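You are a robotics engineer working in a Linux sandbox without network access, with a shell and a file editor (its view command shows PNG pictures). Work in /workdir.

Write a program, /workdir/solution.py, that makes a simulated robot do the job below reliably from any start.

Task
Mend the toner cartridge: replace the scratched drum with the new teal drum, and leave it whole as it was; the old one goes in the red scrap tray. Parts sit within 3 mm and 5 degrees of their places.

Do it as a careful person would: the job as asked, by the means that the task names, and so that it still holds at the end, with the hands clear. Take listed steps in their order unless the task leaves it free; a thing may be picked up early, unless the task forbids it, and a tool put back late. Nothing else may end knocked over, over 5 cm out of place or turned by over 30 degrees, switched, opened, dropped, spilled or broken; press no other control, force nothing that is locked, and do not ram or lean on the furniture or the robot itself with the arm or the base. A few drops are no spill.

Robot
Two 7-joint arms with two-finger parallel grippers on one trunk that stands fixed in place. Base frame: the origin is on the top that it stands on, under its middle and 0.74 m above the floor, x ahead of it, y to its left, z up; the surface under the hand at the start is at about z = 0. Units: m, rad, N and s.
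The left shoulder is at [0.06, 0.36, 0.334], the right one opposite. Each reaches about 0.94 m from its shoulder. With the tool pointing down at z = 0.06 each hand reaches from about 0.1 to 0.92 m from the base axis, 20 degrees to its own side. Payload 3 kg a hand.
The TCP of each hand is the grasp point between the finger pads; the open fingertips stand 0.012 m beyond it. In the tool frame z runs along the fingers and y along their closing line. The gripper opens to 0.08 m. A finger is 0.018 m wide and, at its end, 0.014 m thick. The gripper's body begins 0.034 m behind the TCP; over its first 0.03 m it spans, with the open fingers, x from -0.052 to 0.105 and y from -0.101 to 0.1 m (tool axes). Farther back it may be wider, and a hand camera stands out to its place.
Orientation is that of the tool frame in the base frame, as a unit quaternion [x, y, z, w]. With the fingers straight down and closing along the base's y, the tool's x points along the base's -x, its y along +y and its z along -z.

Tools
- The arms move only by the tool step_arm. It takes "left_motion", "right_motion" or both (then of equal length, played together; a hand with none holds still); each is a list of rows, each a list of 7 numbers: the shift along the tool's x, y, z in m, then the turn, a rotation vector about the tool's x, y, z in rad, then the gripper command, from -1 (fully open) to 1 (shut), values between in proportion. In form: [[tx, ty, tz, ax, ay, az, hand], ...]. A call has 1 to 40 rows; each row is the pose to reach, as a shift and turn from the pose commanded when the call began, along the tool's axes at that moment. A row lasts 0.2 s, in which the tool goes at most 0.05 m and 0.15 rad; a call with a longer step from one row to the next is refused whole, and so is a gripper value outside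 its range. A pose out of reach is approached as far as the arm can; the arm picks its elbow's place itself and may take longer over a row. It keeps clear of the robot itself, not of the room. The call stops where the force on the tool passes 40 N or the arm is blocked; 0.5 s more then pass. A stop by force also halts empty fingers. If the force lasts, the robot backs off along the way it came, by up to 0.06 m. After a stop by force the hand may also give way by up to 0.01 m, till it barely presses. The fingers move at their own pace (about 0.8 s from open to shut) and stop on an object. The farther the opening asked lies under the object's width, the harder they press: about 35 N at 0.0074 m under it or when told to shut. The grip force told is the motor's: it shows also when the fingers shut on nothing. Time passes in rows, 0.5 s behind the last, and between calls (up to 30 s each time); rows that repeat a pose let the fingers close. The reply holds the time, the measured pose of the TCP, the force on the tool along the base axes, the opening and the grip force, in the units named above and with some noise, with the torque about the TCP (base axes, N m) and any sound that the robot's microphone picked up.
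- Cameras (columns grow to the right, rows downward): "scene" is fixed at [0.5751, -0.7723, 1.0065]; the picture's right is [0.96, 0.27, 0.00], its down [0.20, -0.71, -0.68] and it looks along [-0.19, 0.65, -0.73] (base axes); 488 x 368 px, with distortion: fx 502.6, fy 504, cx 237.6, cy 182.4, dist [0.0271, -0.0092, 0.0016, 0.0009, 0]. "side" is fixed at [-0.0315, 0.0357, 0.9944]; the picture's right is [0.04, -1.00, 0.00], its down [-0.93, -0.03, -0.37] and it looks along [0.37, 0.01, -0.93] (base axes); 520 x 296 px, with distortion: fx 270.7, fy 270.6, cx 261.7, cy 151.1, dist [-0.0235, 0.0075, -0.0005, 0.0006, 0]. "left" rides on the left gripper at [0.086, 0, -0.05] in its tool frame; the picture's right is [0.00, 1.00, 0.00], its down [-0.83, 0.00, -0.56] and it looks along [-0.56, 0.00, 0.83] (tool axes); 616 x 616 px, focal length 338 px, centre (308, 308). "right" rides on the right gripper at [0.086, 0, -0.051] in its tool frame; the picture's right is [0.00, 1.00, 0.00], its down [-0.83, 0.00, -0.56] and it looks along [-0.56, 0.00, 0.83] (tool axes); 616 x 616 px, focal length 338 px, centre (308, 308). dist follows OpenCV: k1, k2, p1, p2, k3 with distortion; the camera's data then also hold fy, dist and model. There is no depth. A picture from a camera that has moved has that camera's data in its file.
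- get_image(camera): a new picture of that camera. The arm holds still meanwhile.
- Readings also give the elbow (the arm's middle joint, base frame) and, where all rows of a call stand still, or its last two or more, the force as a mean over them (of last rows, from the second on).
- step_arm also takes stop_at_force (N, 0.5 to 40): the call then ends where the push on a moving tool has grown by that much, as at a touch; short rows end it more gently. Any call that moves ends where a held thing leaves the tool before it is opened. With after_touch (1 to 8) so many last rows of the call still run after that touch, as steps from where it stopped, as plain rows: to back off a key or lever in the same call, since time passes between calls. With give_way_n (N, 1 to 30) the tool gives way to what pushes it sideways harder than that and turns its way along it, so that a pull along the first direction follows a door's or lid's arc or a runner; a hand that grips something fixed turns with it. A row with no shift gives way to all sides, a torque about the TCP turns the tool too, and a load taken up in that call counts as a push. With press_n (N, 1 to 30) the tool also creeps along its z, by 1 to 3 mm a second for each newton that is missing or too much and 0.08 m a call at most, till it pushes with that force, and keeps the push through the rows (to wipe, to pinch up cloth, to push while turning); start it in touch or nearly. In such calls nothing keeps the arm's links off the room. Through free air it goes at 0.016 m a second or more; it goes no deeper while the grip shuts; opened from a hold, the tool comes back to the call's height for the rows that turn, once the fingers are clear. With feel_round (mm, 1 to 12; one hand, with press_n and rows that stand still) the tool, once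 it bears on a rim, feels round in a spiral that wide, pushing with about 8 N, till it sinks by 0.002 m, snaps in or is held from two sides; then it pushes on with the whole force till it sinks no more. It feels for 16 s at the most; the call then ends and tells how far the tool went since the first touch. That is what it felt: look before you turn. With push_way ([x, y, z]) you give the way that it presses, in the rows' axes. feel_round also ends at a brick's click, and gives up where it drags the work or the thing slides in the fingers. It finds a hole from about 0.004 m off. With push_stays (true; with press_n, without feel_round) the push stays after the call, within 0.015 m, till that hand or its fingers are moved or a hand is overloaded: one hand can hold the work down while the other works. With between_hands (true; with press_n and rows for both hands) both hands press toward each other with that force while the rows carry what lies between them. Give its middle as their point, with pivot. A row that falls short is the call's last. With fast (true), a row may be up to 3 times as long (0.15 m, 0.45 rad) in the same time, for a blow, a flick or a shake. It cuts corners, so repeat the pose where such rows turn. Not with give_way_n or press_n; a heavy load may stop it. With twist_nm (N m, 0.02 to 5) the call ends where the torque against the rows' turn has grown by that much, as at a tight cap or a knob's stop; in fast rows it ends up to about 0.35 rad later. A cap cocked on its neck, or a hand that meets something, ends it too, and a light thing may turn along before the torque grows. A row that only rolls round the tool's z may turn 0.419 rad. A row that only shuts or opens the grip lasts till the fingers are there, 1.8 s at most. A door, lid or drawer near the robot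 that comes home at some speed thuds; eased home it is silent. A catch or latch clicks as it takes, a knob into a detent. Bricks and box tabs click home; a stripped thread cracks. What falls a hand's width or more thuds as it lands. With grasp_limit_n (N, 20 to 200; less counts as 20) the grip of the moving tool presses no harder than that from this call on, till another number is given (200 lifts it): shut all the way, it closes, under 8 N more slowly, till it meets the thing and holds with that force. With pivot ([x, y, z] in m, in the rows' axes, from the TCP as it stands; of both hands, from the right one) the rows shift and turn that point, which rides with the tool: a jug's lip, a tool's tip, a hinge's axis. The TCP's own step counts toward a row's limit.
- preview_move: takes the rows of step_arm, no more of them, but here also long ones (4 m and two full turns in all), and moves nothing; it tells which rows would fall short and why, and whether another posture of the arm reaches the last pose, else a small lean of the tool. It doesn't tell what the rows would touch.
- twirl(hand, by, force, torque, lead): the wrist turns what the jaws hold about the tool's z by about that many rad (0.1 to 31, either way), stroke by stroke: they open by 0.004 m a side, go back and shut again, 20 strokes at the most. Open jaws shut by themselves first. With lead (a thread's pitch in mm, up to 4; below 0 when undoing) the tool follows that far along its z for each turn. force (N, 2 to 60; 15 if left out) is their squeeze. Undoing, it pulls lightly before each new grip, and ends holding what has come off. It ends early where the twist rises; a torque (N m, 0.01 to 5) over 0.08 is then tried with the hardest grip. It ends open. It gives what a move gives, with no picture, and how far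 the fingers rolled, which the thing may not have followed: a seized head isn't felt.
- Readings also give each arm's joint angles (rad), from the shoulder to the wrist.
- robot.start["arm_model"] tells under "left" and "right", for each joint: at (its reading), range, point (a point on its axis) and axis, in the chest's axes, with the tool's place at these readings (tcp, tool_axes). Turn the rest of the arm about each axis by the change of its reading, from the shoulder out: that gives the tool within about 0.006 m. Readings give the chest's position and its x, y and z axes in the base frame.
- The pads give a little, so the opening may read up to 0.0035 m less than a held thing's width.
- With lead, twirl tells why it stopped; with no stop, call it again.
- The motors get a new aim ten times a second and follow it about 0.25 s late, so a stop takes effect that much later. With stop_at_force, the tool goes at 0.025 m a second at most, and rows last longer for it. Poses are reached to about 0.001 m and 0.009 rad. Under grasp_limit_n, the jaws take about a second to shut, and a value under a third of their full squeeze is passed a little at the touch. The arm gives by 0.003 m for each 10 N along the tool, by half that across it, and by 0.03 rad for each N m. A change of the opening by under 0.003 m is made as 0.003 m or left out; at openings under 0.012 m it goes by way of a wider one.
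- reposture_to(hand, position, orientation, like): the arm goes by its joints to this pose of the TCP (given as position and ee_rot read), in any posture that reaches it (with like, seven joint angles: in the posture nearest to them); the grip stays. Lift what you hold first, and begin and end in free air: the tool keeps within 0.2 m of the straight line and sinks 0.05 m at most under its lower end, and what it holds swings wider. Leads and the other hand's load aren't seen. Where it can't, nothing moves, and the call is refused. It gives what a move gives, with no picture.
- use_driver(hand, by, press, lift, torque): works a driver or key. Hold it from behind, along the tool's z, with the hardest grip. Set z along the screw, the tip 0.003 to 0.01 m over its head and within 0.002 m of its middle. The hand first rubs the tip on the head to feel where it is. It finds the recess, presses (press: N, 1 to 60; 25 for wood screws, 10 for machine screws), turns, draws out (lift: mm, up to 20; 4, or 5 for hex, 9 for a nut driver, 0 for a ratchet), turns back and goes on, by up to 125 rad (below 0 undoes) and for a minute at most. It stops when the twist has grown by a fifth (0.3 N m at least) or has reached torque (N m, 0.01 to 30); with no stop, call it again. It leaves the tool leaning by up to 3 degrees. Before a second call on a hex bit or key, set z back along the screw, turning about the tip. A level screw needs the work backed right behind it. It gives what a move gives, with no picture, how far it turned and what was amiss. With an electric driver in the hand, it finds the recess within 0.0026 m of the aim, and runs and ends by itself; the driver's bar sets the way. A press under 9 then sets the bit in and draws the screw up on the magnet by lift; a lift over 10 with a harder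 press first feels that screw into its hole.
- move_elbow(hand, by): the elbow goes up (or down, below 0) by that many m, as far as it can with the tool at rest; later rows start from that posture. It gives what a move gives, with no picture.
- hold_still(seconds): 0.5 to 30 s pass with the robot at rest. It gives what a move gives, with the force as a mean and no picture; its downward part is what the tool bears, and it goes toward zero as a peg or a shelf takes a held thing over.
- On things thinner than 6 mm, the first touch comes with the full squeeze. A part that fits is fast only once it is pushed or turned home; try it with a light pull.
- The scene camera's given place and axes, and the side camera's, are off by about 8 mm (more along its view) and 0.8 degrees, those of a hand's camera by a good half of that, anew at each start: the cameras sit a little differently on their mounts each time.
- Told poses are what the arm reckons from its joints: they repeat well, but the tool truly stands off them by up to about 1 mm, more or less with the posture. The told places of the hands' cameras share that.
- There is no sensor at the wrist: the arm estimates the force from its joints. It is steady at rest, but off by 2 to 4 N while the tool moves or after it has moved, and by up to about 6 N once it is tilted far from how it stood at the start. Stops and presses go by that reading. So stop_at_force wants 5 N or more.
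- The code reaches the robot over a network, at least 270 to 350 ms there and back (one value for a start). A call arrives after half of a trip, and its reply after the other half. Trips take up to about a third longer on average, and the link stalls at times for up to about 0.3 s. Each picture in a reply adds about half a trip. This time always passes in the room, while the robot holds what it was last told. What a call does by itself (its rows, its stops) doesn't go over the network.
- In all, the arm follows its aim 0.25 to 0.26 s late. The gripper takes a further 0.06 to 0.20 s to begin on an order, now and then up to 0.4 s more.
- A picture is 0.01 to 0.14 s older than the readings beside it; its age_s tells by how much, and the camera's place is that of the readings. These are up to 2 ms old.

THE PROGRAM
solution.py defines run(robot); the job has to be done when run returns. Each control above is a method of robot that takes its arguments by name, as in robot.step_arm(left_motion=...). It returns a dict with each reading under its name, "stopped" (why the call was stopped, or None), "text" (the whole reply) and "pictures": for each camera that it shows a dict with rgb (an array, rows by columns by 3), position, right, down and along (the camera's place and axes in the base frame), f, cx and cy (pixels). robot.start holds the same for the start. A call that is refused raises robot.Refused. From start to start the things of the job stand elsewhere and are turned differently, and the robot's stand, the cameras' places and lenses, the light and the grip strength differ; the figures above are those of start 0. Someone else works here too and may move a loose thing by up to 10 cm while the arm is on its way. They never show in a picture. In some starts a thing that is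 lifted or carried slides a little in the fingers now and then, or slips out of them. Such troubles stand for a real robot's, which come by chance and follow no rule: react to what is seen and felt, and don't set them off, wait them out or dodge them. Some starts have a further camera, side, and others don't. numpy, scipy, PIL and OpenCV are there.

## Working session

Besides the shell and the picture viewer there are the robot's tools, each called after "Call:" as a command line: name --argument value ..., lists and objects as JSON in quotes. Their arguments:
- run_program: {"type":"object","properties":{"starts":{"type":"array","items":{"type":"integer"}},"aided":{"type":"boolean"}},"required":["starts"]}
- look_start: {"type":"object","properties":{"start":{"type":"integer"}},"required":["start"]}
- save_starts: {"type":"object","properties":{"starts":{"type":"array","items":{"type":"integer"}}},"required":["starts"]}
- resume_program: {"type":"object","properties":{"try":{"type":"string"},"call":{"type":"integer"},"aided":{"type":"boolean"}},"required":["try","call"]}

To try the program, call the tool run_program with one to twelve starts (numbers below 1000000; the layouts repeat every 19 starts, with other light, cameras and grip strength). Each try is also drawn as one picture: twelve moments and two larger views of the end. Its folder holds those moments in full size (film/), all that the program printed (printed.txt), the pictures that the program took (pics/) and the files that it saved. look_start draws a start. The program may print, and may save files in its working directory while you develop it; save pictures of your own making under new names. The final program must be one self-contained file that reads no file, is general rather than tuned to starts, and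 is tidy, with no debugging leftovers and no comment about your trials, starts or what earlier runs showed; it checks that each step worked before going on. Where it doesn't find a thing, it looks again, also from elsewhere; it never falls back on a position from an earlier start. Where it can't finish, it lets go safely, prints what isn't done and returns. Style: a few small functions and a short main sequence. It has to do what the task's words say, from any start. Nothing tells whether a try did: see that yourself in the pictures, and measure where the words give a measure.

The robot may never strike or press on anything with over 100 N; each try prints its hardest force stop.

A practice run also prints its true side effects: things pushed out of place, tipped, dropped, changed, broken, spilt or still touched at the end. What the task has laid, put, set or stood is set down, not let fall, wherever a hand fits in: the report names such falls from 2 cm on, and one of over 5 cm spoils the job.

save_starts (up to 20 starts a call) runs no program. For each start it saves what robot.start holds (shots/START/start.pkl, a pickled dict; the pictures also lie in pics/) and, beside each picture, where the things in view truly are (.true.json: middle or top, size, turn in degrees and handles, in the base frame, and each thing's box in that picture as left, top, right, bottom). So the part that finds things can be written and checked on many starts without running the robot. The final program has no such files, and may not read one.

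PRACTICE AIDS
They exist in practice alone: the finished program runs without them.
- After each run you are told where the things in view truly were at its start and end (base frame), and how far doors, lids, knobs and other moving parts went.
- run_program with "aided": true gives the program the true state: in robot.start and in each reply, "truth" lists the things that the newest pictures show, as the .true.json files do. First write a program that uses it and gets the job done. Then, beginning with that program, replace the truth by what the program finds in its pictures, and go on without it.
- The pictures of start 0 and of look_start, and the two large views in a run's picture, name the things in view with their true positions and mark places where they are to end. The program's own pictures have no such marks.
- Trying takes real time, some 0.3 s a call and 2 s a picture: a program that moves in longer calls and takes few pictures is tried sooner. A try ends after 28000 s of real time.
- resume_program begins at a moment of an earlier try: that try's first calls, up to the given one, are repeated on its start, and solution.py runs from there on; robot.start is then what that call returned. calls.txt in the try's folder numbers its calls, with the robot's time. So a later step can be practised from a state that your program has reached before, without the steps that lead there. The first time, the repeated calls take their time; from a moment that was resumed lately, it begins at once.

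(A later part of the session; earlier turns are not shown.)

```bash
cd /workdir && sed -n 330,700p main.py
```

```text
    for x, y, radius in OWN_FEET:
        free[np.linalg.norm(MAP.clip(max=[1, 0.36]) - [x, y], axis=2) < radius] = 0
    room = cv2.distanceTransform(free, cv2.DIST_L2, 3) * MAP_CELL
    poses = np.array([(x, y, GUARD_ON_TABLE, yaw, 0, 0)
                      for x in np.arange(0.04, 0.34, 0.005) for y in np.arange(-0.2, 0.43, 0.01) for yaw in range(75, 181, 15)])
    cells = np.array([(spine(GUARD, pose) - MAP_CORNER) / MAP_CELL for pose in poses]).astype(int)
    gaps = room[cells[..., 1], cells[..., 0]].min(1) - 0.031
    merit = np.minimum(gaps, 0.012) - 0.05 * np.linalg.norm(poses[:, :2] - near[:2], axis=1) - abs(poses[:, 3] - 90) / 1e4
    return distinct(poses[[i for i in np.argsort(-merit) if gaps[i] > 0.003]], 0.025)


# ---------------------------------------------------------------- moving

class Hand:
    def __init__(self, robot, side):
        self.robot, self.side, self.pose = robot, side, np.zeros(6)
        self.width, self.load = 0.08, None
        self.read(robot.start)

    def read(self, reply):
        """Take in the readings, keep track of the held part and notice when it is gone."""
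        self.reply, self.opening = reply, reply[self.side + "_opening"]
        self.pose = pose_of(reply[self.side + "_position"], Rot.from_quat(reply[self.side + "_ee_rot"]) * DOWN, self.pose[3])
        if self.load:
            part = self.load
            part.pose = beside(self.pose, offset_of(np.zeros(6), part.hold.offset))
            if self.opening < part.hold.width - 0.006:
                self.load = None
                raise Trouble(f"the {part.thing.name} slipped out of the fingers")

    def steps(self, way, step=0.041, turn=7.1):
        poses = [self.pose]
        for pose in way:
            change = pose - poses[-1]
            count = int(max(np.linalg.norm(change[:3]) / step, np.linalg.norm(change[3:]) / turn)) + 1
            poses.extend(np.linspace(poses[-1], pose, count + 1)[1:])
        return poses[1:]

    def motion(self, poses):
        back = (frame(self.pose) * DOWN).inv()
        rows = [[*back.apply((p - self.pose)[:3]), *(back * frame(p) * DOWN).as_rotvec(), 1 - self.width / 0.04] for p in poses]
        return {self.side + "_motion": np.array(rows).tolist()}

    def play(self, poses, **options):
        """Go through the poses, a row each, and return what the robot told; a row that falls a little short is passed."""
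        told = ""
        while poses:
            self.read(self.robot.step_arm(**self.motion(poses[:40]), **options))
            stop, told = self.reply["stopped"] or "", told + self.reply["text"]
            short = re.search(r"row (\d+): [^)]*short by ([\d.]+) m", self.reply["text"])
            if "left the tool" in stop:
                done = int(re.search(r"row (\d+)", stop)[1]) - 1
            elif stop and "stop_at_force" not in options:
                raise Trouble(f"the {self.side} hand {stop}")
            elif stop or (short and float(short[2]) > 0.004):
                break
            else:
                done = int(short[1]) if short else 40
            poses = self.steps(poses[done:])
        return told

    def reaches(self, *way):
        poses = self.steps(way, 0.04, 15)
        return "every row is in reach" in self.robot.preview_move(**self.motion(poses[-40:]))["text"]

    def move(self, *way, step=0.04):
        return self.play(self.steps(way, step, 7))

    def travel(self, pose, height):
        """Up to that height, where a load is levelled, across, and on to the pose; far ways lead through the open middle."""
        up, via = at_height(self.pose, max(height, self.pose[2])), [pose]
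        if self.load:
            up[4:] = pose[4:]
        past_other_arm = max(pose[1], self.pose[1]) > 0.28 and apart(pose, self.pose) > 0.12
        if height < 0.25 and (abs(pose[3] - self.pose[3]) > 30 or past_other_arm):
            via = [np.array([0.28, 0.1, 0, yaw, 0, 0]) for yaw in (self.pose[3], pose[3])] + via
        self.move(up, *(at_height(p, max(height, pose[2])) for p in via), pose)

    def hover(self, pose, height):
        """Come to a pose from above, in two goes: the second takes out what the first left over."""
        self.travel(raised(pose, 0.01), height)
        if apart(self.pose, pose) < 0.02:
            self.move(pose, step=0.004)
        if np.linalg.norm((self.pose - pose)[:3]) > 0.003:
            raise Trouble(f"the {self.side} hand cannot reach its place")

    def feel(self, start, pose, force=6, step=0.0015):
        """Go slowly along the line between two poses, unless something pushes back first."""
        count = int(np.linalg.norm((pose - start)[:3]) / step) + 2
        return self.play(list(np.linspace(start, pose, count)[1:]), stop_at_force=force)

    def jaws(self, width):
        self.width, self.load = width, None
        self.play([self.pose] * 4)

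    def release(self, opening):
        self.jaws(opening)
        self.move(beside(self.pose, (0, 0, 0.04)), step=0.015)

    def reposture(self, pose, joints):
        with suppress(self.robot.Refused):
            turn = (frame(pose) * DOWN).as_quat().tolist()
            self.read(self.robot.reposture_to(hand=self.side, position=pose[:3].tolist(), orientation=turn, like=joints))


# ---------------------------------------------------------------- the job

@dataclass(eq=False)
class Part:
    thing: Thing
    holds: list
    carry: float
    seat: tuple
    rest: callable
    brace: tuple = None
    fast: bool = True
    pose: np.ndarray = None
    hold: Hold = None


class Job:
    def __init__(self, robot):
        self.robot, self.left, self.right = robot, Hand(robot, "left"), Hand(robot, "right")
        self.guard = Part(GUARD, GUARD_HOLDS, 0.1, GUARD_SEAT, lambda: self.free_place, GUARD_BRACE)
        self.old = Part(OLD_DRUM, DRUM_HOLDS, 0.105, DRUM_SEAT, lambda: beside(self.tray, DRUM_IN_TRAY))
        self.new = Part(NEW_DRUM, DRUM_HOLDS, 0.105, DRUM_SEAT, lambda: self.spare, fast=False)
        self.caps = [Part(CAP, CAP_HOLDS[end], 0.085, CAP_SEAT[end], lambda end=end: beside(self.body, CAP_REST[end]),
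                          CAP_BRACE[end]) for end in (-1, 1)]
        self.parts = [self.guard, *self.caps, self.old, self.new]
        self.survey_shifts, self.tried = itertools.cycle(SEARCH), []

    def rise(self):
        for hand in (self.left, self.right):
            hand.move(at_height(hand.pose, 0.4))
        self.left.width = 0
        self.left.move(PARK)

    def picture(self, pose, height):
        self.right.travel(pose, height)
        return self.robot.get_image(camera="right")["pictures"]["right"]

    def look_around(self):
        """Pictures of the whole table, each time from other places."""
        shift = np.r_[next(self.survey_shifts), 0, 0, 0] / 2
        return [self.picture(pose + shift, self.right.pose[2]) for pose in SURVEY]

    def survey(self):
        """Calibrate the hand camera, and find the cartridge, the tray and the new drum."""
        pictures = self.look_around()
        self.mount = calibrate(pictures)
        self.gain = 120 / np.median([p["rgb"] for p in pictures], axis=(0, 1, 2))
        self.views = [View(p, self.mount, self.gain) for p in pictures]
        self.body, self.tray = beside(self.glimpse(GUARD), -GUARD_SEAT), self.glimpse(TRAY)
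        self.mount[2] += self.locate(LABEL, beside(self.body, LABEL_PLACE))[2] - LABEL_PLACE[2]
        self.new.pose = self.spare = self.locate(NEW_DRUM, self.glimpse(NEW_DRUM))
        self.home = self.find_cartridge()
        self.work_place = self.within_reach(self.home)
        return True

    def within_reach(self, body):
        """The nearest pose of the cartridge at which its far cap is well in reach."""
        for shift in (0, -0.025, -0.045, -0.06):
            beyond = beside(body, np.add(CAP_SEAT[1], (shift + 0.013, 0, 0)))
            if self.right.reaches(at_height(beyond, 0.12), beyond):
                break
        return beside(body, (shift, 0, 0))

    def choose_place(self):
        """Choose a bare place on the table to lay the guard on."""
        taken = [(beside(self.body, (0, -0.028, 0)), 0.29, 0.11), (self.tray, 0.315, 0.09), (self.spare, 0.27, 0.06)]
        for self.free_place in free_places(self.views, taken, self.body):
            if all(any(self.holds(self.guard, self.free_place + shift, self.guard.pose)) for shift in LEEWAY):
                return True
        self.views = self.views[-len(SURVEY):] + [View(p, self.mount, self.gain) for p in self.look_around()]
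        raise Trouble("there is no free place for the guard")

    def glimpse(self, thing):
        for pose in patches(self.views, thing):
            return pose
        raise Trouble(f"the {thing.name} is not to be seen")

    def look(self, thing, near, search=(0, 0, 0)):
        """Two views of a place, from side by side above it."""
        self.right.width = 0.08
        ahead = 0.075 - 0.35 * np.ptp(thing.shape[:, 0])
        middle = beside(np.r_[near[:2], 0.175, near[3], 0, 0], np.add(search, (ahead, 0, 0)))
        middle[0] = np.clip(middle[0], 0.19 if middle[1] < 0.27 else 0.29, 0.42)
        return [View(self.picture(beside(middle, (0, y, 0, 0, 10, 0)), 0.13), self.mount, self.gain) for y in (0.03, -0.03)]

    def locate(self, thing, near):
        """The exact pose of a thing, seen from right above it; if it is gone, it is searched for."""
        for search in SEARCH:
            pose = find(self.look(thing, near, search), thing, near)
            if pose is not None and (any(search) or apart(pose, near) > 0.03):
                pose = find(self.look(thing, pose), thing, pose)
            if pose is not None:
                return pose
        raise Trouble(f"the {thing.name} is not to be found")

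    def find_cartridge(self):
        self.body = at_height(beside(self.locate(LABEL, beside(self.body, LABEL_PLACE)), -LABEL_PLACE), 0)
        for part in self.parts:
            if part.fast:
                part.pose = beside(self.body, part.seat)
        return self.body

    def is_seated(self, part):
        return within(part.pose, beside(self.body, part.seat), SEATED)

    def obstacles(self, but):
        """The blocks that the hand has to keep clear of while it handles a part; loose parts get room to spare."""
        blocks = [(beside(self.body, HOPPER[0]), *HOPPER[1:])]
        blocks += [(beside(self.tray, (0, y, 0)), 0.31, 0.008) for y in (-0.041, 0.041)]
        blocks += [(beside(self.spare, (x, 0, -0.002)), 0.022, 0.05) for x in CRADLE_SADDLES]
        return blocks + [(beside(part.pose, (0, 0, top if self.is_seated(part) else top + 0.007)), length, width)
                         for part in self.parts if part is not but for top, length, width in BULK[part.thing.name]]

    def holds(self, part, start, goal):
        """The holds that are in reach and clear of other things at both poses; those that graze one come last."""
        blocks, choice = self.obstacles(part), []
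        for hold in part.holds:
            ends = beside(beside(start, hold.skew), hold.offset), beside(goal, hold.offset)
            taking, leaving = (intrusion(placed(hand_shape(hold.opening), pose), blocks) for pose in ends)
            if taking < 0.008 and leaving < 0.003:
                choice.append((round(max(taking, leaving) / 0.002), hold, ends))
        for _, hold, ends in sorted(choice, key=lambda option: option[0]):
            if all(self.right.reaches(at_height(pose, 0.12), pose, raised(pose + LEEWAY[0] * 0.6, -give))
                   for pose, give in zip(ends, (0, ARM_GIVE if part.brace else 0))):
                yield hold

    def grasp(self, part, goal):
        """Take hold of a part, if it can be brought to the goal; each new try at one place takes the next hold."""
        hand, holds = self.right, itertools.cycle(self.holds(part, part.pose, goal))
        hold = next(itertools.islice(holds, sum(apart(part.pose, place) < 0.008 for place in self.tried), None), None)
        if hold is None:
            return False
        self.tried.append(part.pose)
        pose, hand.width = beside(beside(part.pose, hold.skew), hold.offset), hold.opening
        above = beside(pose, (0, 0, 0.022))
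        hand.hover(above, 0.11)
        hand.feel(above, pose, 12, 0.003)
        if hand.pose[2] < pose[2] + 0.005:
            hand.jaws(0)
        if abs(hand.opening - hold.width) > 0.003:
            hand.release(hold.opening)
            raise Trouble(f"the fingers missed the {part.thing.name}")
        error = offset_of(hand.pose, pose) * [1, 0, 1, 0, 1, 0]
        part.hold = hold._replace(offset=beside(np.r_[hold.offset, 0, 0, 0][:6], error))
        return True

    def drag_out(self, drum, goal):
        """Drag a drum along its axis under the fingertips, out of a gap that is too narrow to grip it in."""
        hand, blocks = self.right, self.obstacles(drum)
        back, forth = -0.08 - offset_of(drum.pose, self.home)[0], 0.11 - offset_of(drum.pose, self.body)[0]
        by = np.clip(back if any(self.holds(drum, beside(drum.pose, (back, 0, 0)), goal)) else forth, -0.1, 0.1)
        strokes = [[beside(drum.pose, (x - 0.01, y, 0.0235)) for x in (-by / 2, 0, by / 2)] for y in (0, 0.004, -0.004, 0.007, -0.007)]
        start, _, end = min(strokes, key=lambda way: max(0, *(intrusion(placed(hand_shape(0.002), p), blocks) for p in way)))
        hand.width = 0
        hand.hover(raised(start, 0.018), 0.11)
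        hand.feel(raised(start, 0.018), raised(start, -0.008))
        hand.play(hand.steps([hand.pose + end - start], 0.004), press_n=6)
        hand.move(raised(hand.pose, 0.04))
        drum.pose = drum.pose + end - start

    def way_to_brace(self, part):
        """The left hand's way to above a spot on the hopper that it can reach beside the right hand."""
        for shift in (0, -0.008, -0.016):
            over = raised(beside(beside(beside(self.body, (0, shift, 0)), part.brace), (0, 0, 0.012)), 0.024)
            back = beside(over, (0, 0, 0.13))
            if self.left.reaches(at_height(back, 0.32), back, over, raised(over, -0.02)):
                return [at_height(back, 0.32), back, over]
        raise Trouble("the left hand cannot reach the cartridge")

    def pull_off(self, part):
        """Pull the held part out of its seat while the left hand holds the cartridge down."""
        left, right, way = self.left, self.right, self.way_to_brace(part)
        try:
            left.move(*way)
            left.feel(way[-1], raised(way[-1], -0.026))
            down = (frame(left.pose) * DOWN).inv().apply([0, 0, -1]).tolist()
            left.play([left.pose] * 8, press_n=25, push_stays=True, push_way=down)
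            told = right.feel(right.pose, raised(right.pose, 0.014), 35, 0.002)
            if right.reply["stopped"] and "pop" not in told:
                raise Trouble(f"the {part.thing.name} does not come off")
            right.load, part.fast = part, False
        finally:
            left.move(*way[::-1], PARK)
        right.read(left.reply)

    def lift(self, part):
        """Lift a loose part; a long one is first drawn out from under the bulge of an arm's foot."""
        hand, part.fast = self.right, False
        hand.load = part
        for x, y, radius in OWN_FEET[:2]:
            away = min(spine(part.thing, part.pose) - [x, y], key=np.linalg.norm)
            lack = radius + 0.03 - np.linalg.norm(away)
            if lack > 0.005 and part.thing is not CAP:
                hand.move(hand.pose + np.r_[lack * away / np.linalg.norm(away), 0.002, 0, 0, 0], step=0.008)
        hand.move(raised(hand.pose, 0.025), step=0.005)

    def set_down(self, part, goal, force=6):
        """Lower the held part until it bears: what was told, and how far above its goal it stopped."""
        hand, pose = self.right, beside(goal, part.hold.offset)
        hand.hover(raised(pose, 0.018), part.carry)
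        told = hand.feel(raised(pose, 0.018), raised(pose, -0.0004 * force - 0.004), force)
        if not hand.reply["stopped"]:
            raise Trouble(f"nothing bears the {part.thing.name}")
        return told, hand.pose[2] - pose[2]

    def push_home(self, part, seat):
        """Put the held part into its seat, till it snaps in or lies low; if it does not, try close by."""
        for x, y in sorted(itertools.product((0, 0.002, -0.002), (0, 0.0025, -0.0025)), key=np.linalg.norm):
            told, proud = self.set_down(part, beside(seat, (x, y, 0)), 30 if part.brace else 6)
            part.fast = "snap" in told
            if part.fast or (not part.brace and proud < 0.004):
                return
        raise Trouble(f"the {part.thing.name} does not go into its seat")

    def free_hand(self):
        """Put what the right hand carries down, at its rest or else right below, and let go."""
        hand = self.right
        try:
            if hand.load:
                self.set_down(hand.load, hand.load.rest())
        except Trouble:
            if hand.load:
                hand.feel(hand.pose, at_height(hand.pose, 0.013))
        if hand.width == 0 and hand.opening > 0.005:
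            hand.release(min(hand.opening + 0.008, 0.08))

    def is_there(self, part, to_seat):
        """Look where a part and its goal are, and tell whether it is in its seat, or at its rest."""
        if part is self.old:
            self.tray = self.locate(TRAY, self.tray)
        if not part.fast:
            part.pose = self.locate(part.thing, part.pose)
        if part is self.new and not part.hold:
            self.spare = part.pose
        if not to_seat and within(part.pose, part.rest(), ASIDE):
            return True
        from_label = np.linalg.norm(spine(part.thing, part.pose) - placed(LABEL_PLACE, self.body)[:2], axis=1).min()
        if part.pose[2] < 0.055 or from_label > 0.045:
            self.find_cartridge()
        return to_seat and (part.fast or not part.brace) and self.is_seated(part)

    def bring(self, part, to_seat):
        """Move a part to its seat or its rest, unless it is there; by way of its rest if the hold has to change."""
        if self.is_there(part, to_seat):
            return True
        seat = beside(self.body, part.seat)
        goal = seat if to_seat else part.rest()
        if not self.grasp(part, goal):
            goal = part.rest()
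            if not to_seat or not self.grasp(part, goal):
                if not part.brace and part.pose[2] < 0.025:
                    self.drag_out(part, goal)
                raise Trouble(f"the {part.thing.name} lies where it cannot be gripped")
        (self.pull_off if part.brace and self.is_seated(part) else self.lift)(part)
        (self.push_home if goal is seat else self.set_down)(part, goal)
        self.right.release(part.hold.opening)
        return part.fast

    def slide(self, goal):
        """Look where the cartridge is: if it is not yet at the goal, slide it there by its guard."""
        if apart(self.find_cartridge(), goal) < 0.01:
            return True
        seat = beside(goal, GUARD_SEAT)
        if not self.grasp(self.guard, seat):
            raise Trouble("the guard is out of reach")
        self.right.move(beside(seat, self.guard.hold.offset), step=0.004)
        self.right.release(self.guard.hold.opening)
```

```bash
cd /workdir && sed -n 700,750p main.py; cat dev.py; cat drop.py; cat mv.py; ls
```

```text
        self.right.release(self.guard.hold.opening)
        self.body = goal
        return False

    def withdraw(self):
        """Take both hands clear; the right arm takes its usual posture, which drifts in work close to the trunk."""
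        if apart(self.left.pose, PARK) > 0.05:
            self.left.move(at_height(self.left.pose, PARK[2]), PARK)
        self.right.travel(OVERVIEW, 0.13)
        self.right.reposture(OVERVIEW, OVERVIEW_JOINTS)

    def insist(self, step):
        """Repeat a step, each time from the overview with empty hands, until it finds its work done."""
        self.tried.clear()
        for _ in range(ATTEMPTS):
            try:
                self.free_hand()
                self.withdraw()
                if step():
                    return True
            except (Trouble, ValueError, self.robot.Refused) as trouble:
                print("Trying again:", trouble)
        return False


def run(robot):
    job = Job(robot)
    steps = {
        "find the things": job.survey,
        "slide the cartridge into reach": lambda: job.slide(job.work_place),
        "choose a place for the guard": job.choose_place,
        "take the guard off": lambda: job.bring(job.guard, to_seat=False),
        "take the right cap off": lambda: job.bring(job.caps[0], to_seat=False),
        "take the left cap off": lambda: job.bring(job.caps[1], to_seat=False),
        "put the old drum in the scrap tray": lambda: job.bring(job.old, to_seat=False),
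        "put the new drum in": lambda: job.bring(job.new, to_seat=True),
        "put the left cap on": lambda: job.bring(job.caps[1], to_seat=True),
        "put the right cap on": lambda: job.bring(job.caps[0], to_seat=True),
        "put the guard on": lambda: job.bring(job.guard, to_seat=True),
        "slide the cartridge back": lambda: job.slide(job.home),
    }
    job.rise()
    undone = list(itertools.dropwhile(lambda name: job.insist(steps[name]), steps))
    job.insist(lambda: True)
    print("Not done: " + "; ".join(undone) if undone else "The cartridge is mended.")


# ---- development wrapper
import pickle as _pk, inspect as _in, traceback as _tb
_run = run
_FALLBACK = True
_DROP = None
_NM = {'guard': ('drum guard', -0.005), 'new drum': ('new teal drum', 0), 'old drum': ('scratched drum', 0), 'cap': ('bearing cap', 0.009), 'scrap tray': ('red scrap tray', 0.015), 'cartridge': ('refilled toner cartridge', 0)}
class _Spy:
    def __init__(s, r):
        s.Refused = r.Refused
        s._r, s.start, s.log, s.n, s.pics, s.looks, s.truth = r, r.start, [], 0, [], [], None
    def __getattr__(s, name):
        def call(**k):
            st = '>'.join([f.function for f in _in.stack(0)[1:] if f.function not in ('run', '_run', '<module>', 'play', '<genexpr>', '<listcomp>', '<lambda>', 'insist', '_run_code', '_run_module_as_main', 'run_path', '_run_module_code', '_look')][::-1])
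            if _DROP and name == 'step_arm': k = _DROP(s, st, k)
            rep = getattr(s._r, name)(**k); s.n += 1
            e = {a: b for a, b in rep.items() if a != 'pictures'}; e.update(n=s.n, call=name, stack=st, opts={a: b for a, b in k.items() if 'motion' not in a}, side='left' if 'left_motion' in k else 'right')
            e['row'] = k.get(e['side'] + '_motion', [None])[-1]; s.log.append(e)
            s.truth = rep.get('truth') or s.truth
            if name == 'get_image':
                p = dict(rep['pictures'][k['camera']]); p['truth'] = rep.get('truth'); p['n'] = s.n; p['stack'] = st; s.pics.append(p)
            return rep
        return call
def run(robot):
    global find
    s = _Spy(robot); s.jobs = jobs = []
    init, find0 = Job.__init__, find
    def spy_init(self, r): jobs.append(self); init(self, r)
    def find(views, thing, near):
        pose = find0(views, thing, near); T = []
        for t in s.truth or []:
            if t['name'] == _NM[thing.name][0]:
                p = np.array([*t['centre'], t['yaw'], 0, 0.]); p[2] += _NM[thing.name][1]; p[3] += 180 * round((near[3] - p[3]) / 180)
                T.append((beside(p, (0, -0.0322, 0.0248)) if thing is LABEL else p, t.get('tilt', 0)))
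        tp, tilt = min(T, key=lambda p: apart(p[0], near), default=(None, 0))
        s.looks.append(dict(thing=thing.name, near=near.copy(), pics=[p['n'] for p in s.pics[-len(views):]], pose=None if pose is None else pose.copy(), true=tp, tilt=tilt))
        if tp is not None and (pose is None or np.linalg.norm((pose - tp)[:3]) > 0.003):
            print('vision', s.n, thing.name, None if pose is None else np.round((pose - tp)[:4] * [1e3, 1e3, 1e3, 1], 1))
            if _FALLBACK: return tp
        return pose
    Job.__init__ = spy_init
    try: _run(s)
    except Exception: print(_tb.format_exc()[-900:])
    j = jobs[0]
    _pk.dump(dict(log=s.log, pics=s.pics, looks=s.looks, mount=getattr(j, 'mount', None), gain=getattr(j, 'gain', None)), open('log.pkl', 'wb'))

# ---- practice hook: lets go of a drum at a chosen place
def _DROP(s, st, k):
    if 'set_down>hover>travel' not in st or 'right_motion' not in k or getattr(s.jobs[0], '_done', 0): return k
    j = s.jobs[0]; name, dx = _PLAN.get(round(s.start["right_position"][1], 4), (None, 0))
    if j.right.load is None or j.right.load.thing.name != name: return k
    j._done = 1; h = j.right; print('DROP', name, dx)
    over = np.r_[j.body[0] + dx, h.pose[1], 0.1, h.pose[3:]]
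    rows = h.motion(h.steps([at_height(h.pose, 0.1), over], 0.04))['right_motion']
    return {'right_motion': rows + [rows[-1][:6] + [-0.1]] * 5 + [rows[-1][:6] + [1]] * 6}

# ---- practice hook: shove the laid guard by its near end
_bring = Job.bring
def _bring_mv(self, part, to_seat):
    if part is self.guard and to_seat and not getattr(self, '_moved', 0) and round(self.robot.start['right_position'][1], 4) in _MV:
        self._moved = 1; by = np.r_[_MV[round(self.robot.start["right_position"][1], 4)], 0, 0, 0, 0]
        h = self.right; pose = beside(self.locate(GUARD, part.pose), (-0.11, 0, 0.005, 0, -10, 0)); h.width = 0.068
        h.hover(raised(pose, 0.025), 0.11); h.feel(raised(pose, 0.025), pose, 12, 0.003); h.jaws(0)
        print('shove', np.round(pose[:2], 3), by[:2], h.opening)
        h.move(pose + by, step=0.008); print(np.round(h.pose[:2], 3)); h.release(0.068)
        return False
    return _bring(self, part, to_seat)
Job.bring = _bring_mv
arms_data.pkl
bt.py
cal.py
col.py
coll.py
core.py
dev.py
dims.py
drop.py
ev.py
ex1.py
ex10.py
ex11.py
ex12.py
ex13.py
ex14.py
ex15.py
ex16.py
ex17.py
ex18.py
ex19.py
ex2.py
ex20.py
ex3.py
ex4.py
ex5.py
ex6.py
ex7.py
ex8.py
ex9.py
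exp_reach.py
fd.py
fitg.py
fp.py
fs.py
geo.py
gp.py
jq.py
kin.py
lg.py
lib0.py
lib1.py
main.py
main_v1.py
main_v2.py
main_v3.py
main_v4.py
main_v5.py
mont.py
mounts.pkl
mv.py
o1.txt
o2.txt
opt.py
opt2.py
opt3.py
opt4.py
orth.py
ov.py
ovl.py
ph.py
ph2.py
pics
pv.py
runs
sh.py
shots
showp.py
slips.py
solution.py
start0
summ.py
t1.py
t10.py
t11.py
t2.py
t3.py
t4.py
t5.py
t6.py
t7.py
t8.py
t9.py
tg.py
tx.py
view
zz.py
```

View /workdir/start0/pics/000_scene.png

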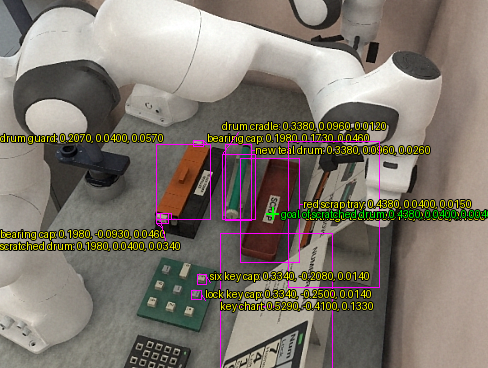

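```bash
cd /workdir && cp main.py solution.py && cp main.py main_v6.py && ls runs | tail -30 && ls shots | head -50 && cat lg.py && cat exp_reach.py | head -60 && cat tg.py | head -60
```

```text
040_start5
040_start6
041_start1
041_start11
041_start4
041_start6
041_start7
041_start8
042_start201
042_start202
042_start203
042_start204
042_start205
042_start206
042_start207
042_start208
042_start209
042_start210
042_start211
042_start6
043_start210
044_start210
044_start214
044_start215
044_start219
044_start229
044_start234
044_start248
044_start253
045_start210
0
1
10
100
101
102
103
104
105
106
107
108
109
11
12
13
14
15
16
17
18
19
2
20
25
3
32
38
39
4
44
5
51
57
6
7
70
8
9
import os,pickle,sys,numpy as np,re
from scipy.spatial.transform import Rotation as Rot
np.set_printoptions(precision=1,suppress=True,linewidth=250)
SH={'drum guard':'G','bearing cap':'C','scratched drum':'O','new teal drum':'N','refilled toner cartridge':'B','red scrap tray':'T','drum cradle':'K'}
def show(run,lo=0,hi=999):
    d=pickle.load(open(run+'/log.pkl','rb')); prev={}
    lastp={}; pe=None
    for e in d['log']:
        if pe is not None and 'left_position' in pe: lastp={s:(pe[s+'_position'],pe[s+'_ee_rot']) for s in('left','right')}
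        pe=e
        ch=[]
        cnt={}
        for t in e.get('truth',[]) or []:
            if t['name'] in SH:
                k=SH[t['name']]; cnt[k]=cnt.get(k,0)+1; v=(*t['centre'],t['yaw'])
                if v not in prev.get(k,[]): ch.append(f"{k}{np.array(v[:3])*1000} {t['yaw']:.0f}/{t.get('tilt',0):.0f}")
        for k in cnt: prev[k]=[(*t['centre'],t['yaw']) for t in e['truth'] if SH.get(t['name'])==k]
        if not lo<=e['n']<=hi or ('look' in e['stack'] and not ch and not e.get('stopped') and not os.environ.get('A')): continue
        st='>'.join(x[:7] for x in e['stack'].split('>') if x not in('run_path','_run_module_code'))
        if e['call']=='preview_move': print(e['n'],st,'OK' if 'every row' in e['text'] else e['text'][30:150]); continue
        s=e['side']
        if s+'_position' not in e: print(e['n'],st,*ch); continue
        err=''
        if e.get('row') and s in lastp:
            p0,q0=lastp[s]; tg=np.array(p0)+Rot.from_quat(q0).apply(e['row'][:3]); err='e'+str((np.array(e[s+'_position'])-tg)*1000)
        snd=[l for l in e['text'].split('\n') if 'heard' in l]
        print(e['n'],f"{e['time']:.0f}s",st,s[0].upper(),np.array(e[s+'_position'])*1000,err,f"o{e[s+'_opening']*1000:.1f} F{np.round(e[s+'_force']).astype(int)}",*snd,('STOP '+str(e['stopped'])[8:18]) if e['stopped'] else '',*ch)
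if __name__=='__main__': show(sys.argv[1],*map(int,sys.argv[2:]))

def run(robot):
    job = Job(robot); R, L = job.right, job.left
    for hand in (L, R): hand.move(at_height(hand.pose, 0.4))
    L.width = 0; L.move(PARK); R.travel(OVERVIEW, 0.4); R.withdraw()
    R.move(np.array([0.22, 0.1, 0.175, 90, 10, 0])); R.width = 0.032
    def ok(p): return R.reaches(np.array(p, float))
    out = []
    for name, ys in (("left", np.arange(0.16, 0.29, 0.01)), ("right", np.arange(-0.12, -0.015, 0.01))):
        out.append(f"{name} y={ys[0]:.2f}..{ys[-1]:.2f}")
        for x in (0.098, 0.113, 0.148, 0.198):
            row = []
            for lean in ((0, -6, -12) if name == "left" else (-12, -6, 0, 6, 12)):
                row.append(f"{lean:3d}:" + "".join("#" if ok((x, y, 0.056, 90, lean, 0)) else "." for y in ys))
            out.append(f"x={x} " + " ".join(row))
    print("\n".join(out))
exec(open('main.py').read())
np.set_printoptions(precision=3,suppress=True)
class Rb:
    start={f'{s}_{k}':v for s in('left','right') for k,v in (('position',[.3,0,.3]),('ee_rot',[0,1,0,0]),('opening',.08))}
j=Job(Rb()); j.right.reaches=lambda *a:True
j.body=np.array([.198,.04,0,90,0,0.]); j.tray=np.array([.438,.04,.03,90,0,0.]); j.new.pose=j.spare=np.array([.323,.057,.026,90,0,0.]); j.free_place=np.array([.105,.11,.01,90,0,0.])
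for p in j.parts[:4]: p.pose=beside(j.body,p.seat)
def show(p,g,t): 
    H=list(j.holds(p,p.pose,g)); print(t,len(H),[(tuple(h.offset),h.skew) for h in H[:3]])
for p in j.parts[:4]: show(p,p.rest(),p.thing.name+' off'); p.pose=p.rest()
keep=j.new.pose
for y in (-.025,.0,.1,.116):
    j.new.pose=np.array([.325,y,.026,90,0,0.]); show(j.new,beside(j.body,DRUM_SEAT),f'new {y}')
j.new.pose=np.array([.2215,.037,.045,90,0,0.]); show(j.new,beside(j.body,DRUM_SEAT),'new in cavity')
j.new.pose=np.array([.293,.037,.014,90,0,0.]); show(j.new,beside(j.body,DRUM_SEAT),'new behind')
for p in (j.new,*j.caps[::-1],j.guard): show(p,beside(j.body,p.seat),p.thing.name+' on'); q=p.pose; p.pose=beside(j.body,p.seat)
j.guard.pose=np.array([.105,.0,.011,90,0,0]); show(j.guard,j.free_place,'fetch')
```

```bash
cd /workdir && ls runs/044_start215 runs/045* | head -40; cat runs/045*/printed.txt | head -80
```

```text
runs/044_start215:
calls.txt
film
film.png
log.pkl
pics
printed.txt
solution.py

runs/045_start210:
calls.txt
film
film.png
pics
printed.txt
solution.py
left [-0.365, -0.379, 0.234, 2.154, 0.084, 1.361, -0.164] [0.0269, 0.3271, 0.657]
0.1 [(0.06, (0.19, 'other arm')), (0.11, (0.18, 'other arm')), (0.15, (0.18, 'other arm'))]
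0.15 [(0.06, (0.21, 'other arm')), (0.11, (0.2, 'other arm')), (0.15, (0.2, 'other arm'))]
0.2 [(0.06, (0.25, "ot's body")), (0.11, (0.26, 'other arm')), (0.15, (0.27, 'other arm'))]
left [-1.145, -0.344, 0.923, 1.972, 0.274, 1.389, -0.3] [0.0951, 0.278, 0.6481]
0.1 [(0.06, (0.21, "ot's body")), (0.11, (0.22, 'other arm')), (0.15, (0.21, 'other arm'))]
0.15 [(0.06, (0.23, 'other arm')), (0.11, (0.22, 'other arm')), (0.15, (0.22, 'other arm'))]
0.2 [(0.06, (0.25, 'other arm')), (0.11, (0.24, 'other arm')), (0.15, (0.24, 'other arm'))]
left [-0.684, -0.23, 0.543, 1.984, 0.124, 1.353, -0.18] [0.0839, 0.3251, 0.658]
0.1 [(0.06, (0.2, 'other arm')), (0.11, (0.19, 'other arm')), (0.15, (0.19, 'other arm'))]
0.15 [(0.06, (0.21, 'other arm')), (0.11, (0.2, 'other arm')), (0.15, (0.2, 'other arm'))]
0.2 [(0.06, (0.25, 'other arm')), (0.11, (0.24, 'other arm')), (0.15, (0.23, 'other arm'))]
left [0.607, -0.241, -0.618, 1.979, -0.14, 1.36, 0.035] [0.0791, 0.4052, 0.657]
0.1 [(0.06, (0.21, "ot's body")), (0.11, (0.23, 'other arm')), (0.15, (0.23, 'other arm'))]
0.15 [(0.06, (0.24, "ot's body")), (0.11, (0.25, "ot's body")), (0.15, (0.26, "ot's body"))]
0.2 [(0.06, (0.25, "ot's body")), (0.11, (0.26, "ot's body")), (0.15, (0.3, 'other arm'))]
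left [0.99, -0.449, -0.866, 1.96, -0.37, 1.45, 0.216] [0.064, 0.469, 0.642]
0.1 [(0.06, (0.21, "ot's body")), (0.11, (0.25, 'other arm')), (0.15, (0.25, 'other arm'))]
0.15 [(0.06, (0.24, "ot's body")), (0.11, (0.25, "ot's body")), (0.15, (0.26, "ot's body"))]
0.2 [(0.06, (0.25, "ot's body")), (0.11, (0.26, "ot's body")), (0.15, (0.3, 'other arm'))]
```

View /workdir/runs/044_start215/film.png

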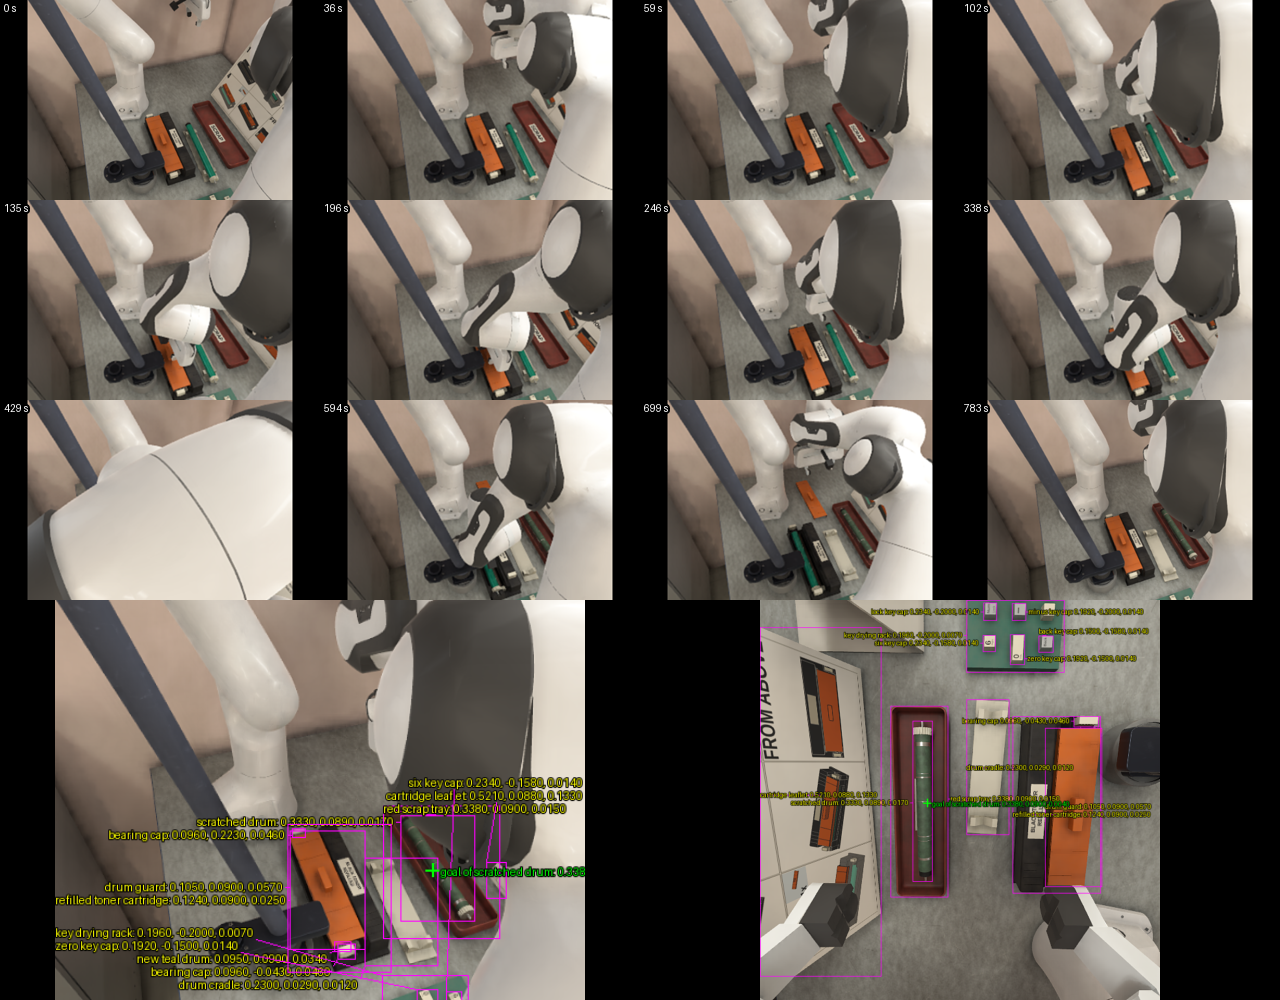

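```bash
cd /workdir && python3 lg.py runs/044_start215 0 140 | cut -c1-220
```

```text
1 1s rise>move L [378.6 474.5 400. ]  o80.0 F[0 0 0]  N[230.  29.  26.] -93/0 C[ 98. 223.  46.] -90/0 C[ 98. -43.  46.] -90/0 G[107.  90.  57.] -90/0 O[98. 90. 34.] -90/0 T[338.  90.  15.] -90/0
2 3s rise>move R [567.9  66.6 400.2] e[-0.5 -0.4  0.3] o80.0 F[ 1 -2  0] 
3 5s rise>move L [499.8 401.1 449.6] e[-0.5  1.   0.2] o0.0 F[ 0  0 -1] 
4 12s withdra>travel>move R [280.9  79.9 299.9] e[ 0.8 -0.3 -0. ] o80.0 F[1 0 0]  K[230.  29.  12.] -93/0 B[127.  90.  25.] -90/0
5 13s withdra>repostu R [279.8  80.3 299.7]  o80.0 F[ 1 -1  1] 
30 survey>within_>reaches ow 3, 4, 5, 6, 7 (row 3: the arm would meet the other arm; short by 0.022 m and 0.017 rad; no clear posture reaches the 
31 survey>within_>reaches ow 3, 4, 5, 6 (row 3: the arm would meet the other arm; short by 0.031 m and 0.035 rad; no clear posture reaches the las
32 survey>within_>reaches ow 3, 4, 5, 6 (row 3: the arm would meet the other arm; short by 0.018 m and 0.017 rad; no clear posture reaches the las
33 survey>within_>reaches ow 4, 5, 6 (row 4: the arm would meet the other arm; short by 0.032 m and 0.035 rad; another posture of the arm reaches 
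34 59s withdra>travel>move R [279.5  80.4 300.2] e[-0.5  0.4  0.2] o80.0 F[1 0 0] 
35 60s withdra>repostu R [279.5  80.4 300.2]  o80.0 F[1 0 0] 
40 slide>grasp>holds>reaches OK
41 slide>grasp>holds>reaches ow 7, 8 (row 7: the arm would meet the robot's body; short by 0.015 m and 0.0 rad; no clear posture reaches the last pos
42 slide>grasp>holds>reaches OK
43 slide>grasp>holds>reaches ow 6, 7, 8 (row 6: the arm would meet the robot's body; short by 0.017 m and 0.0 rad; no clear posture reaches the last 
44 slide>grasp>holds>reaches OK
45 slide>grasp>holds>reaches ow 8 (row 8: the arm would meet the robot's body; short by 0.01 m and 0.0 rad; no clear posture reaches the last pose fr
46 slide>grasp>holds>reaches OK
47 slide>grasp>holds>reaches ow 5, 6, 7, 8 (row 5: the arm would meet the robot's body; short by 0.021 m and 0.07 rad; no clear posture reaches the l
48 slide>grasp>holds>reaches ow 4, 5, 6, 7 (row 4: the arm would meet the other arm; short by 0.017 m and 0.017 rad; another posture of the arm reach
49 slide>grasp>holds>reaches OK
50 slide>grasp>holds>reaches OK
51 76s slide>grasp>hover>travel>move R [106.1  90.2 100.7] e[-0.5  0.3  0.7] o60.0 F[ 2 -1  1] 
52 77s slide>grasp>hover>move R [107.6  89.7  89.2] e[ 1.  -0.2 -0.8] o60.0 F[ 1 -1  2] 
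53 80s slide>grasp>feel R [105.8  90.   68.4] e[-0.8  0.1  0.4] o60.0 F[ 1 -1  2] 
54 82s slide>grasp>jaws R [105.9  90.   68.5] e[0.1 0.  0.1] o47.5 F[ 1 -1  2]  B[126.  90.  25.] -90/0
55 86s slide>move R [105.8  30.5  68.4] e[-0.2  0.7 -0.1] o47.5 F[0 1 1]  C[ 99. 163.  46.] -90/0 C[  97. -103.   46.] -90/0 G[107.  30.  57.] -90/0 O[98. 30. 34.] -90/15 B[126.  30.  25.] -90/0
56 88s slide>release>jaws R [106.2  30.   68.1] e[ 0.4 -0.5 -0.3] o59.5 F[ 0 -1  0] 
57 89s slide>release>move R [106.5  29.6 108.1] e[ 0.3 -0.5  0. ] o59.5 F[ 1 -1 -2] 
58 95s withdra>travel>move R [279.7  79.5 300.6] e[-0.3 -0.5  0.6] o59.5 F[2 0 0] 
59 97s withdra>repostu R [279.5  80.2 300. ]  o59.5 F[ 2 -2 -1] 
64 104s withdra>travel>move R [279.3  79.4 299.8] e[-0.7 -0.6 -0.2] o79.5 F[ 2 -1  0] 
65 106s withdra>repostu R [279.2  79.4 299.7]  o79.5 F[ 2 -1  0] 
66 choose_>holds>reaches ow 8, 9, 10, 11, 12 (row 8: the arm would meet the other arm; short by 0.02 m and 0.035 rad; no clear posture reaches th
67 choose_>holds>reaches ow 8, 9, 10, 11, 12 (row 8: the arm would meet the robot's body; short by 0.007 m and 0.017 rad; no clear posture reache
68 choose_>holds>reaches ow 7, 8, 9, 10, 11, 12 (row 7: the arm would meet the other arm; short by 0.02 m and 0.017 rad; no clear posture reaches
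69 choose_>holds>reaches ow 8, 9, 10, 11, 12 (row 8: the arm would meet the robot's body; short by 0.009 m and 0.017 rad; no clear posture reache
70 choose_>holds>reaches ow 6, 7, 8, 9, 10, 11, 12 (row 6: the arm would meet the other arm; short by 0.01 m and 0.0 rad; no clear posture reache
71 choose_>holds>reaches ow 8 (row 8: the arm would meet the other arm; short by 0.02 m and 0.105 rad; another posture of the arm reaches the las
72 choose_>holds>reaches ow 8, 9, 10, 11, 12 (row 8: the arm would meet the other arm; short by 0.02 m and 0.105 rad; no clear posture reaches th
73 choose_>holds>reaches OK
74 choose_>holds>reaches OK
75 choose_>holds>reaches ow 9, 10, 11, 12, 13 (row 9: the arm would meet the other arm; short by 0.024 m and 0.035 rad; no clear posture reaches 
76 choose_>holds>reaches ow 9, 10, 11, 12, 13 (row 9: the arm would meet the robot's body; short by 0.003 m and 0.0 rad; no clear posture reaches
77 choose_>holds>reaches ow 8, 9, 10, 11, 12, 13 (row 8: the arm would meet the other arm; short by 0.036 m and 0.035 rad; no clear posture reach
78 choose_>holds>reaches ow 9, 10, 11, 12, 13 (row 9: the arm would meet the robot's body; short by 0.007 m and 0.017 rad; no clear posture reach
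79 choose_>holds>reaches ow 7, 8, 9, 10, 11, 12, 13 (row 7: the arm would meet the other arm; short by 0.012 m and 0.0 rad; no clear posture reac
80 choose_>holds>reaches ow 9, 10 (row 9: the arm would meet the other arm; short by 0.018 m and 0.087 rad; another posture of the arm reaches th
81 choose_>holds>reaches ow 9, 10, 11, 12, 13 (row 9: the arm would meet the other arm; short by 0.018 m and 0.087 rad; no clear posture reaches 
82 choose_>holds>reaches OK
83 choose_>holds>reaches OK
84 118s withdra>travel>move R [280.6  80.2 300.6] e[0.6 0.2 0.6] o79.5 F[ 1 -1  0] 
85 119s withdra>repostu R [280.6  80.3 300.7]  o79.5 F[ 1 -1  0] 
90 bring>grasp>holds>reaches ow 6, 7 (row 6: the arm would meet the robot's body; short by 0.024 m and 0.0 rad; no clear posture reaches the last pos
91 bring>grasp>holds>reaches ow 5, 6, 7 (row 5: the arm would meet the robot's body; short by 0.021 m and 0.0 rad; no clear posture reaches the last 
92 bring>grasp>holds>reaches OK
93 bring>grasp>holds>reaches ow 6, 7, 8, 9, 10, 11 (row 6: the arm would meet the other arm; short by 0.025 m and 0.0 rad; no clear posture reaches t
94 bring>grasp>holds>reaches ow 4, 5, 6, 7 (row 4: the arm would meet the robot's body; short by 0.02 m and 0.07 rad; no clear posture reaches the la
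95 bring>grasp>holds>reaches OK
96 bring>grasp>holds>reaches ow 5, 6, 7, 8, 9, 10, 11 (row 5: the arm would meet the other arm; short by 0.012 m and 0.0 rad; no clear posture reache
97 bring>grasp>holds>reaches OK
98 bring>grasp>holds>reaches ow 7 (row 7: the arm would meet the other arm; short by 0.01 m and 0.052 rad; another posture of the arm reaches the las
99 bring>grasp>holds>reaches ow 9, 10 (row 9: the arm would meet the robot's body; short by 0.023 m and 0.0 rad; no clear posture reaches the last po
100 bring>grasp>holds>reaches OK
101 bring>grasp>holds>reaches OK
102 135s bring>grasp>hover>travel>move R [111.4  29.   99.2] e[-0.7 -0.9 -0.1] o59.5 F[ 2 -3  1] 
103 136s bring>grasp>hover>move R [112.5  30.1  89.3] e[0.4 0.2 0. ] o59.5 F[ 0 -2  2] 
104 139s bring>grasp>feel R [106.5  29.4  68.8] e[ 0.1 -0.5  0.8] o59.7 F[ 1 -2  5] 
105 141s bring>grasp>jaws R [106.9  29.7  68.9] e[0.4 0.3 0.1] o47.5 F[ 1 -3  6]  B[127.  29.  25.] -90/0
106 bring>pull_of>way_to_>reaches OK
107 146s bring>pull_of>move L [173.3 145.2  94.5] e[10.4  3.9 12.7] o0.0 F[0 3 0] STOP in row 18  C[ 98. 162.  46.] -90/0 C[  97. -104.   46.] -90/0 G[107.  29.  57.] -90/0 O[98. 29. 34.] -90/15 B[126.  29.  25.] -90/0
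108 151s bring>pull_of>move L [500.9 394.9 451.6] e[ 0.9 -5.1  1.6] o0.0 F[-2  0 -2]  G[106.  29.  57.] -90/0 O[98. 30. 34.] -90/15
109 153s free_ha>release>jaws R [106.4  29.3  68.9] e[0.1 0.2 0.2] o55.5 F[2 0 1]  C[ 98. 166.  46.] -90/0 C[  96. -100.   46.] -90/0 G[106.  33.  57.] -90/0 O[98. 33. 34.] -90/15 B[126.  33.  25.] -90/0
110 155s free_ha>release>move R [116.4  29.4 107.3] e[-0.5  0.1 -0.2] o55.5 F[ 1 -1  0]  C[ 98. 165.  46.] -90/0 C[  97. -101.   46.] -90/0 G[106.  32.  57.] -90/0 O[98. 32. 34.] -90/15 B[126.  32.  25.] -90/0
111 161s withdra>travel>move R [279.8  79.8 300. ] e[-0.2 -0.2 -0. ] o55.5 F[ 2 -1 -1] 
112 164s withdra>repostu R [279.4  80.4 299.4]  o55.5 F[ 2 -2  1] 
117 bring>grasp>holds>reaches ow 6, 7 (row 6: the arm would meet the robot's body; short by 0.01 m and 0.0 rad; no clear posture reaches the last pose
118 bring>grasp>holds>reaches ow 5, 6, 7 (row 5: the arm would meet the robot's body; short by 0.018 m and 0.0 rad; no clear posture reaches the last 
119 bring>grasp>holds>reaches OK
120 bring>grasp>holds>reaches ow 6, 7, 8, 9, 10, 11 (row 6: the arm would meet the other arm; short by 0.013 m and 0.0 rad; no clear posture reaches t
121 bring>grasp>holds>reaches ow 4, 5, 6, 7 (row 4: the arm would meet the robot's body; short by 0.02 m and 0.07 rad; no clear posture reaches the la
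122 bring>grasp>holds>reaches OK
123 bring>grasp>holds>reaches ow 6, 7, 8, 9, 10, 11 (row 6: the arm would meet the other arm; short by 0.038 m and 0.017 rad; no clear posture reaches
124 bring>grasp>holds>reaches OK
125 bring>grasp>holds>reaches OK
126 bring>grasp>holds>reaches OK
127 bring>grasp>holds>reaches ow 7, 8, 9, 10, 11 (row 7: the arm would meet the other arm; short by 0.009 m and 0.052 rad; no clear posture reaches th
128 bring>grasp>holds>reaches OK
129 bring>grasp>holds>reaches OK
130 180s bring>grasp>hover>travel>move R [110.2  31.6  99.9] e[-1.5  0.1  0.6] o59.5 F[ 2 -1  2] 
131 182s bring>grasp>hover>move R [111.8  32.3  89. ] e[ 0.1  0.8 -0.3] o59.5 F[ 1 -2  1] 
132 184s bring>grasp>feel R [106.7  31.5  68.8] e[ 0.7 -0.1  0.8] o59.2 F[ 2 -3  5] 
133 186s bring>grasp>jaws R [106.6  31.7  68.8] e[-0.1  0.2  0. ] o47.5 F[1 1 4]  C[ 98. 164.  46.] -90/0 C[  96. -102.   46.] -90/0 G[106.  31.  57.] -90/0 O[97. 31. 34.] -90/15 B[126.  31.  25.] -90/0
134 bring>pull_of>way_to_>reaches OK
135 192s bring>pull_of>move L [172.8 143.8  90.5] e[10.3  0.3  8.3] o0.0 F[ 1  3 -1] STOP in row 18  C[ 95. 162.  46.] -90/0 C[  94. -104.   46.] -90/0 G[104.  29.  57.] -90/0 O[95. 29. 34.] -90/15 B[123.  29.  25.] -90/
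136 196s bring>pull_of>move L [497.1 397.  455. ] e[-2.9 -3.   5. ] o0.0 F[ 0  0 -1] 
137 198s free_ha>release>jaws R [104.3  29.8  68.9] e[0.  0.2 0. ] o55.7 F[1 0 1]  C[ 95. 166.  46.] -90/0 C[  94. -100.   46.] -90/0 G[104.  33.  57.] -90/0 O[95. 33. 34.] -90/15 B[123.  33.  25.] -90/0
138 200s free_ha>release>move R [114.9  30.2 107.4] e[ 0.4  0.1 -0.2] o55.5 F[ 1 -1 -1]  O[95. 32. 34.] -90/15
139 206s withdra>travel>move R [281.   80.5 298.9] e[ 1.   0.5 -1.1] o55.5 F[ 2 -2  0] 
140 209s withdra>repostu R [280.2  80.  300.1]  o55.5 F[ 1 -1  1] 
```

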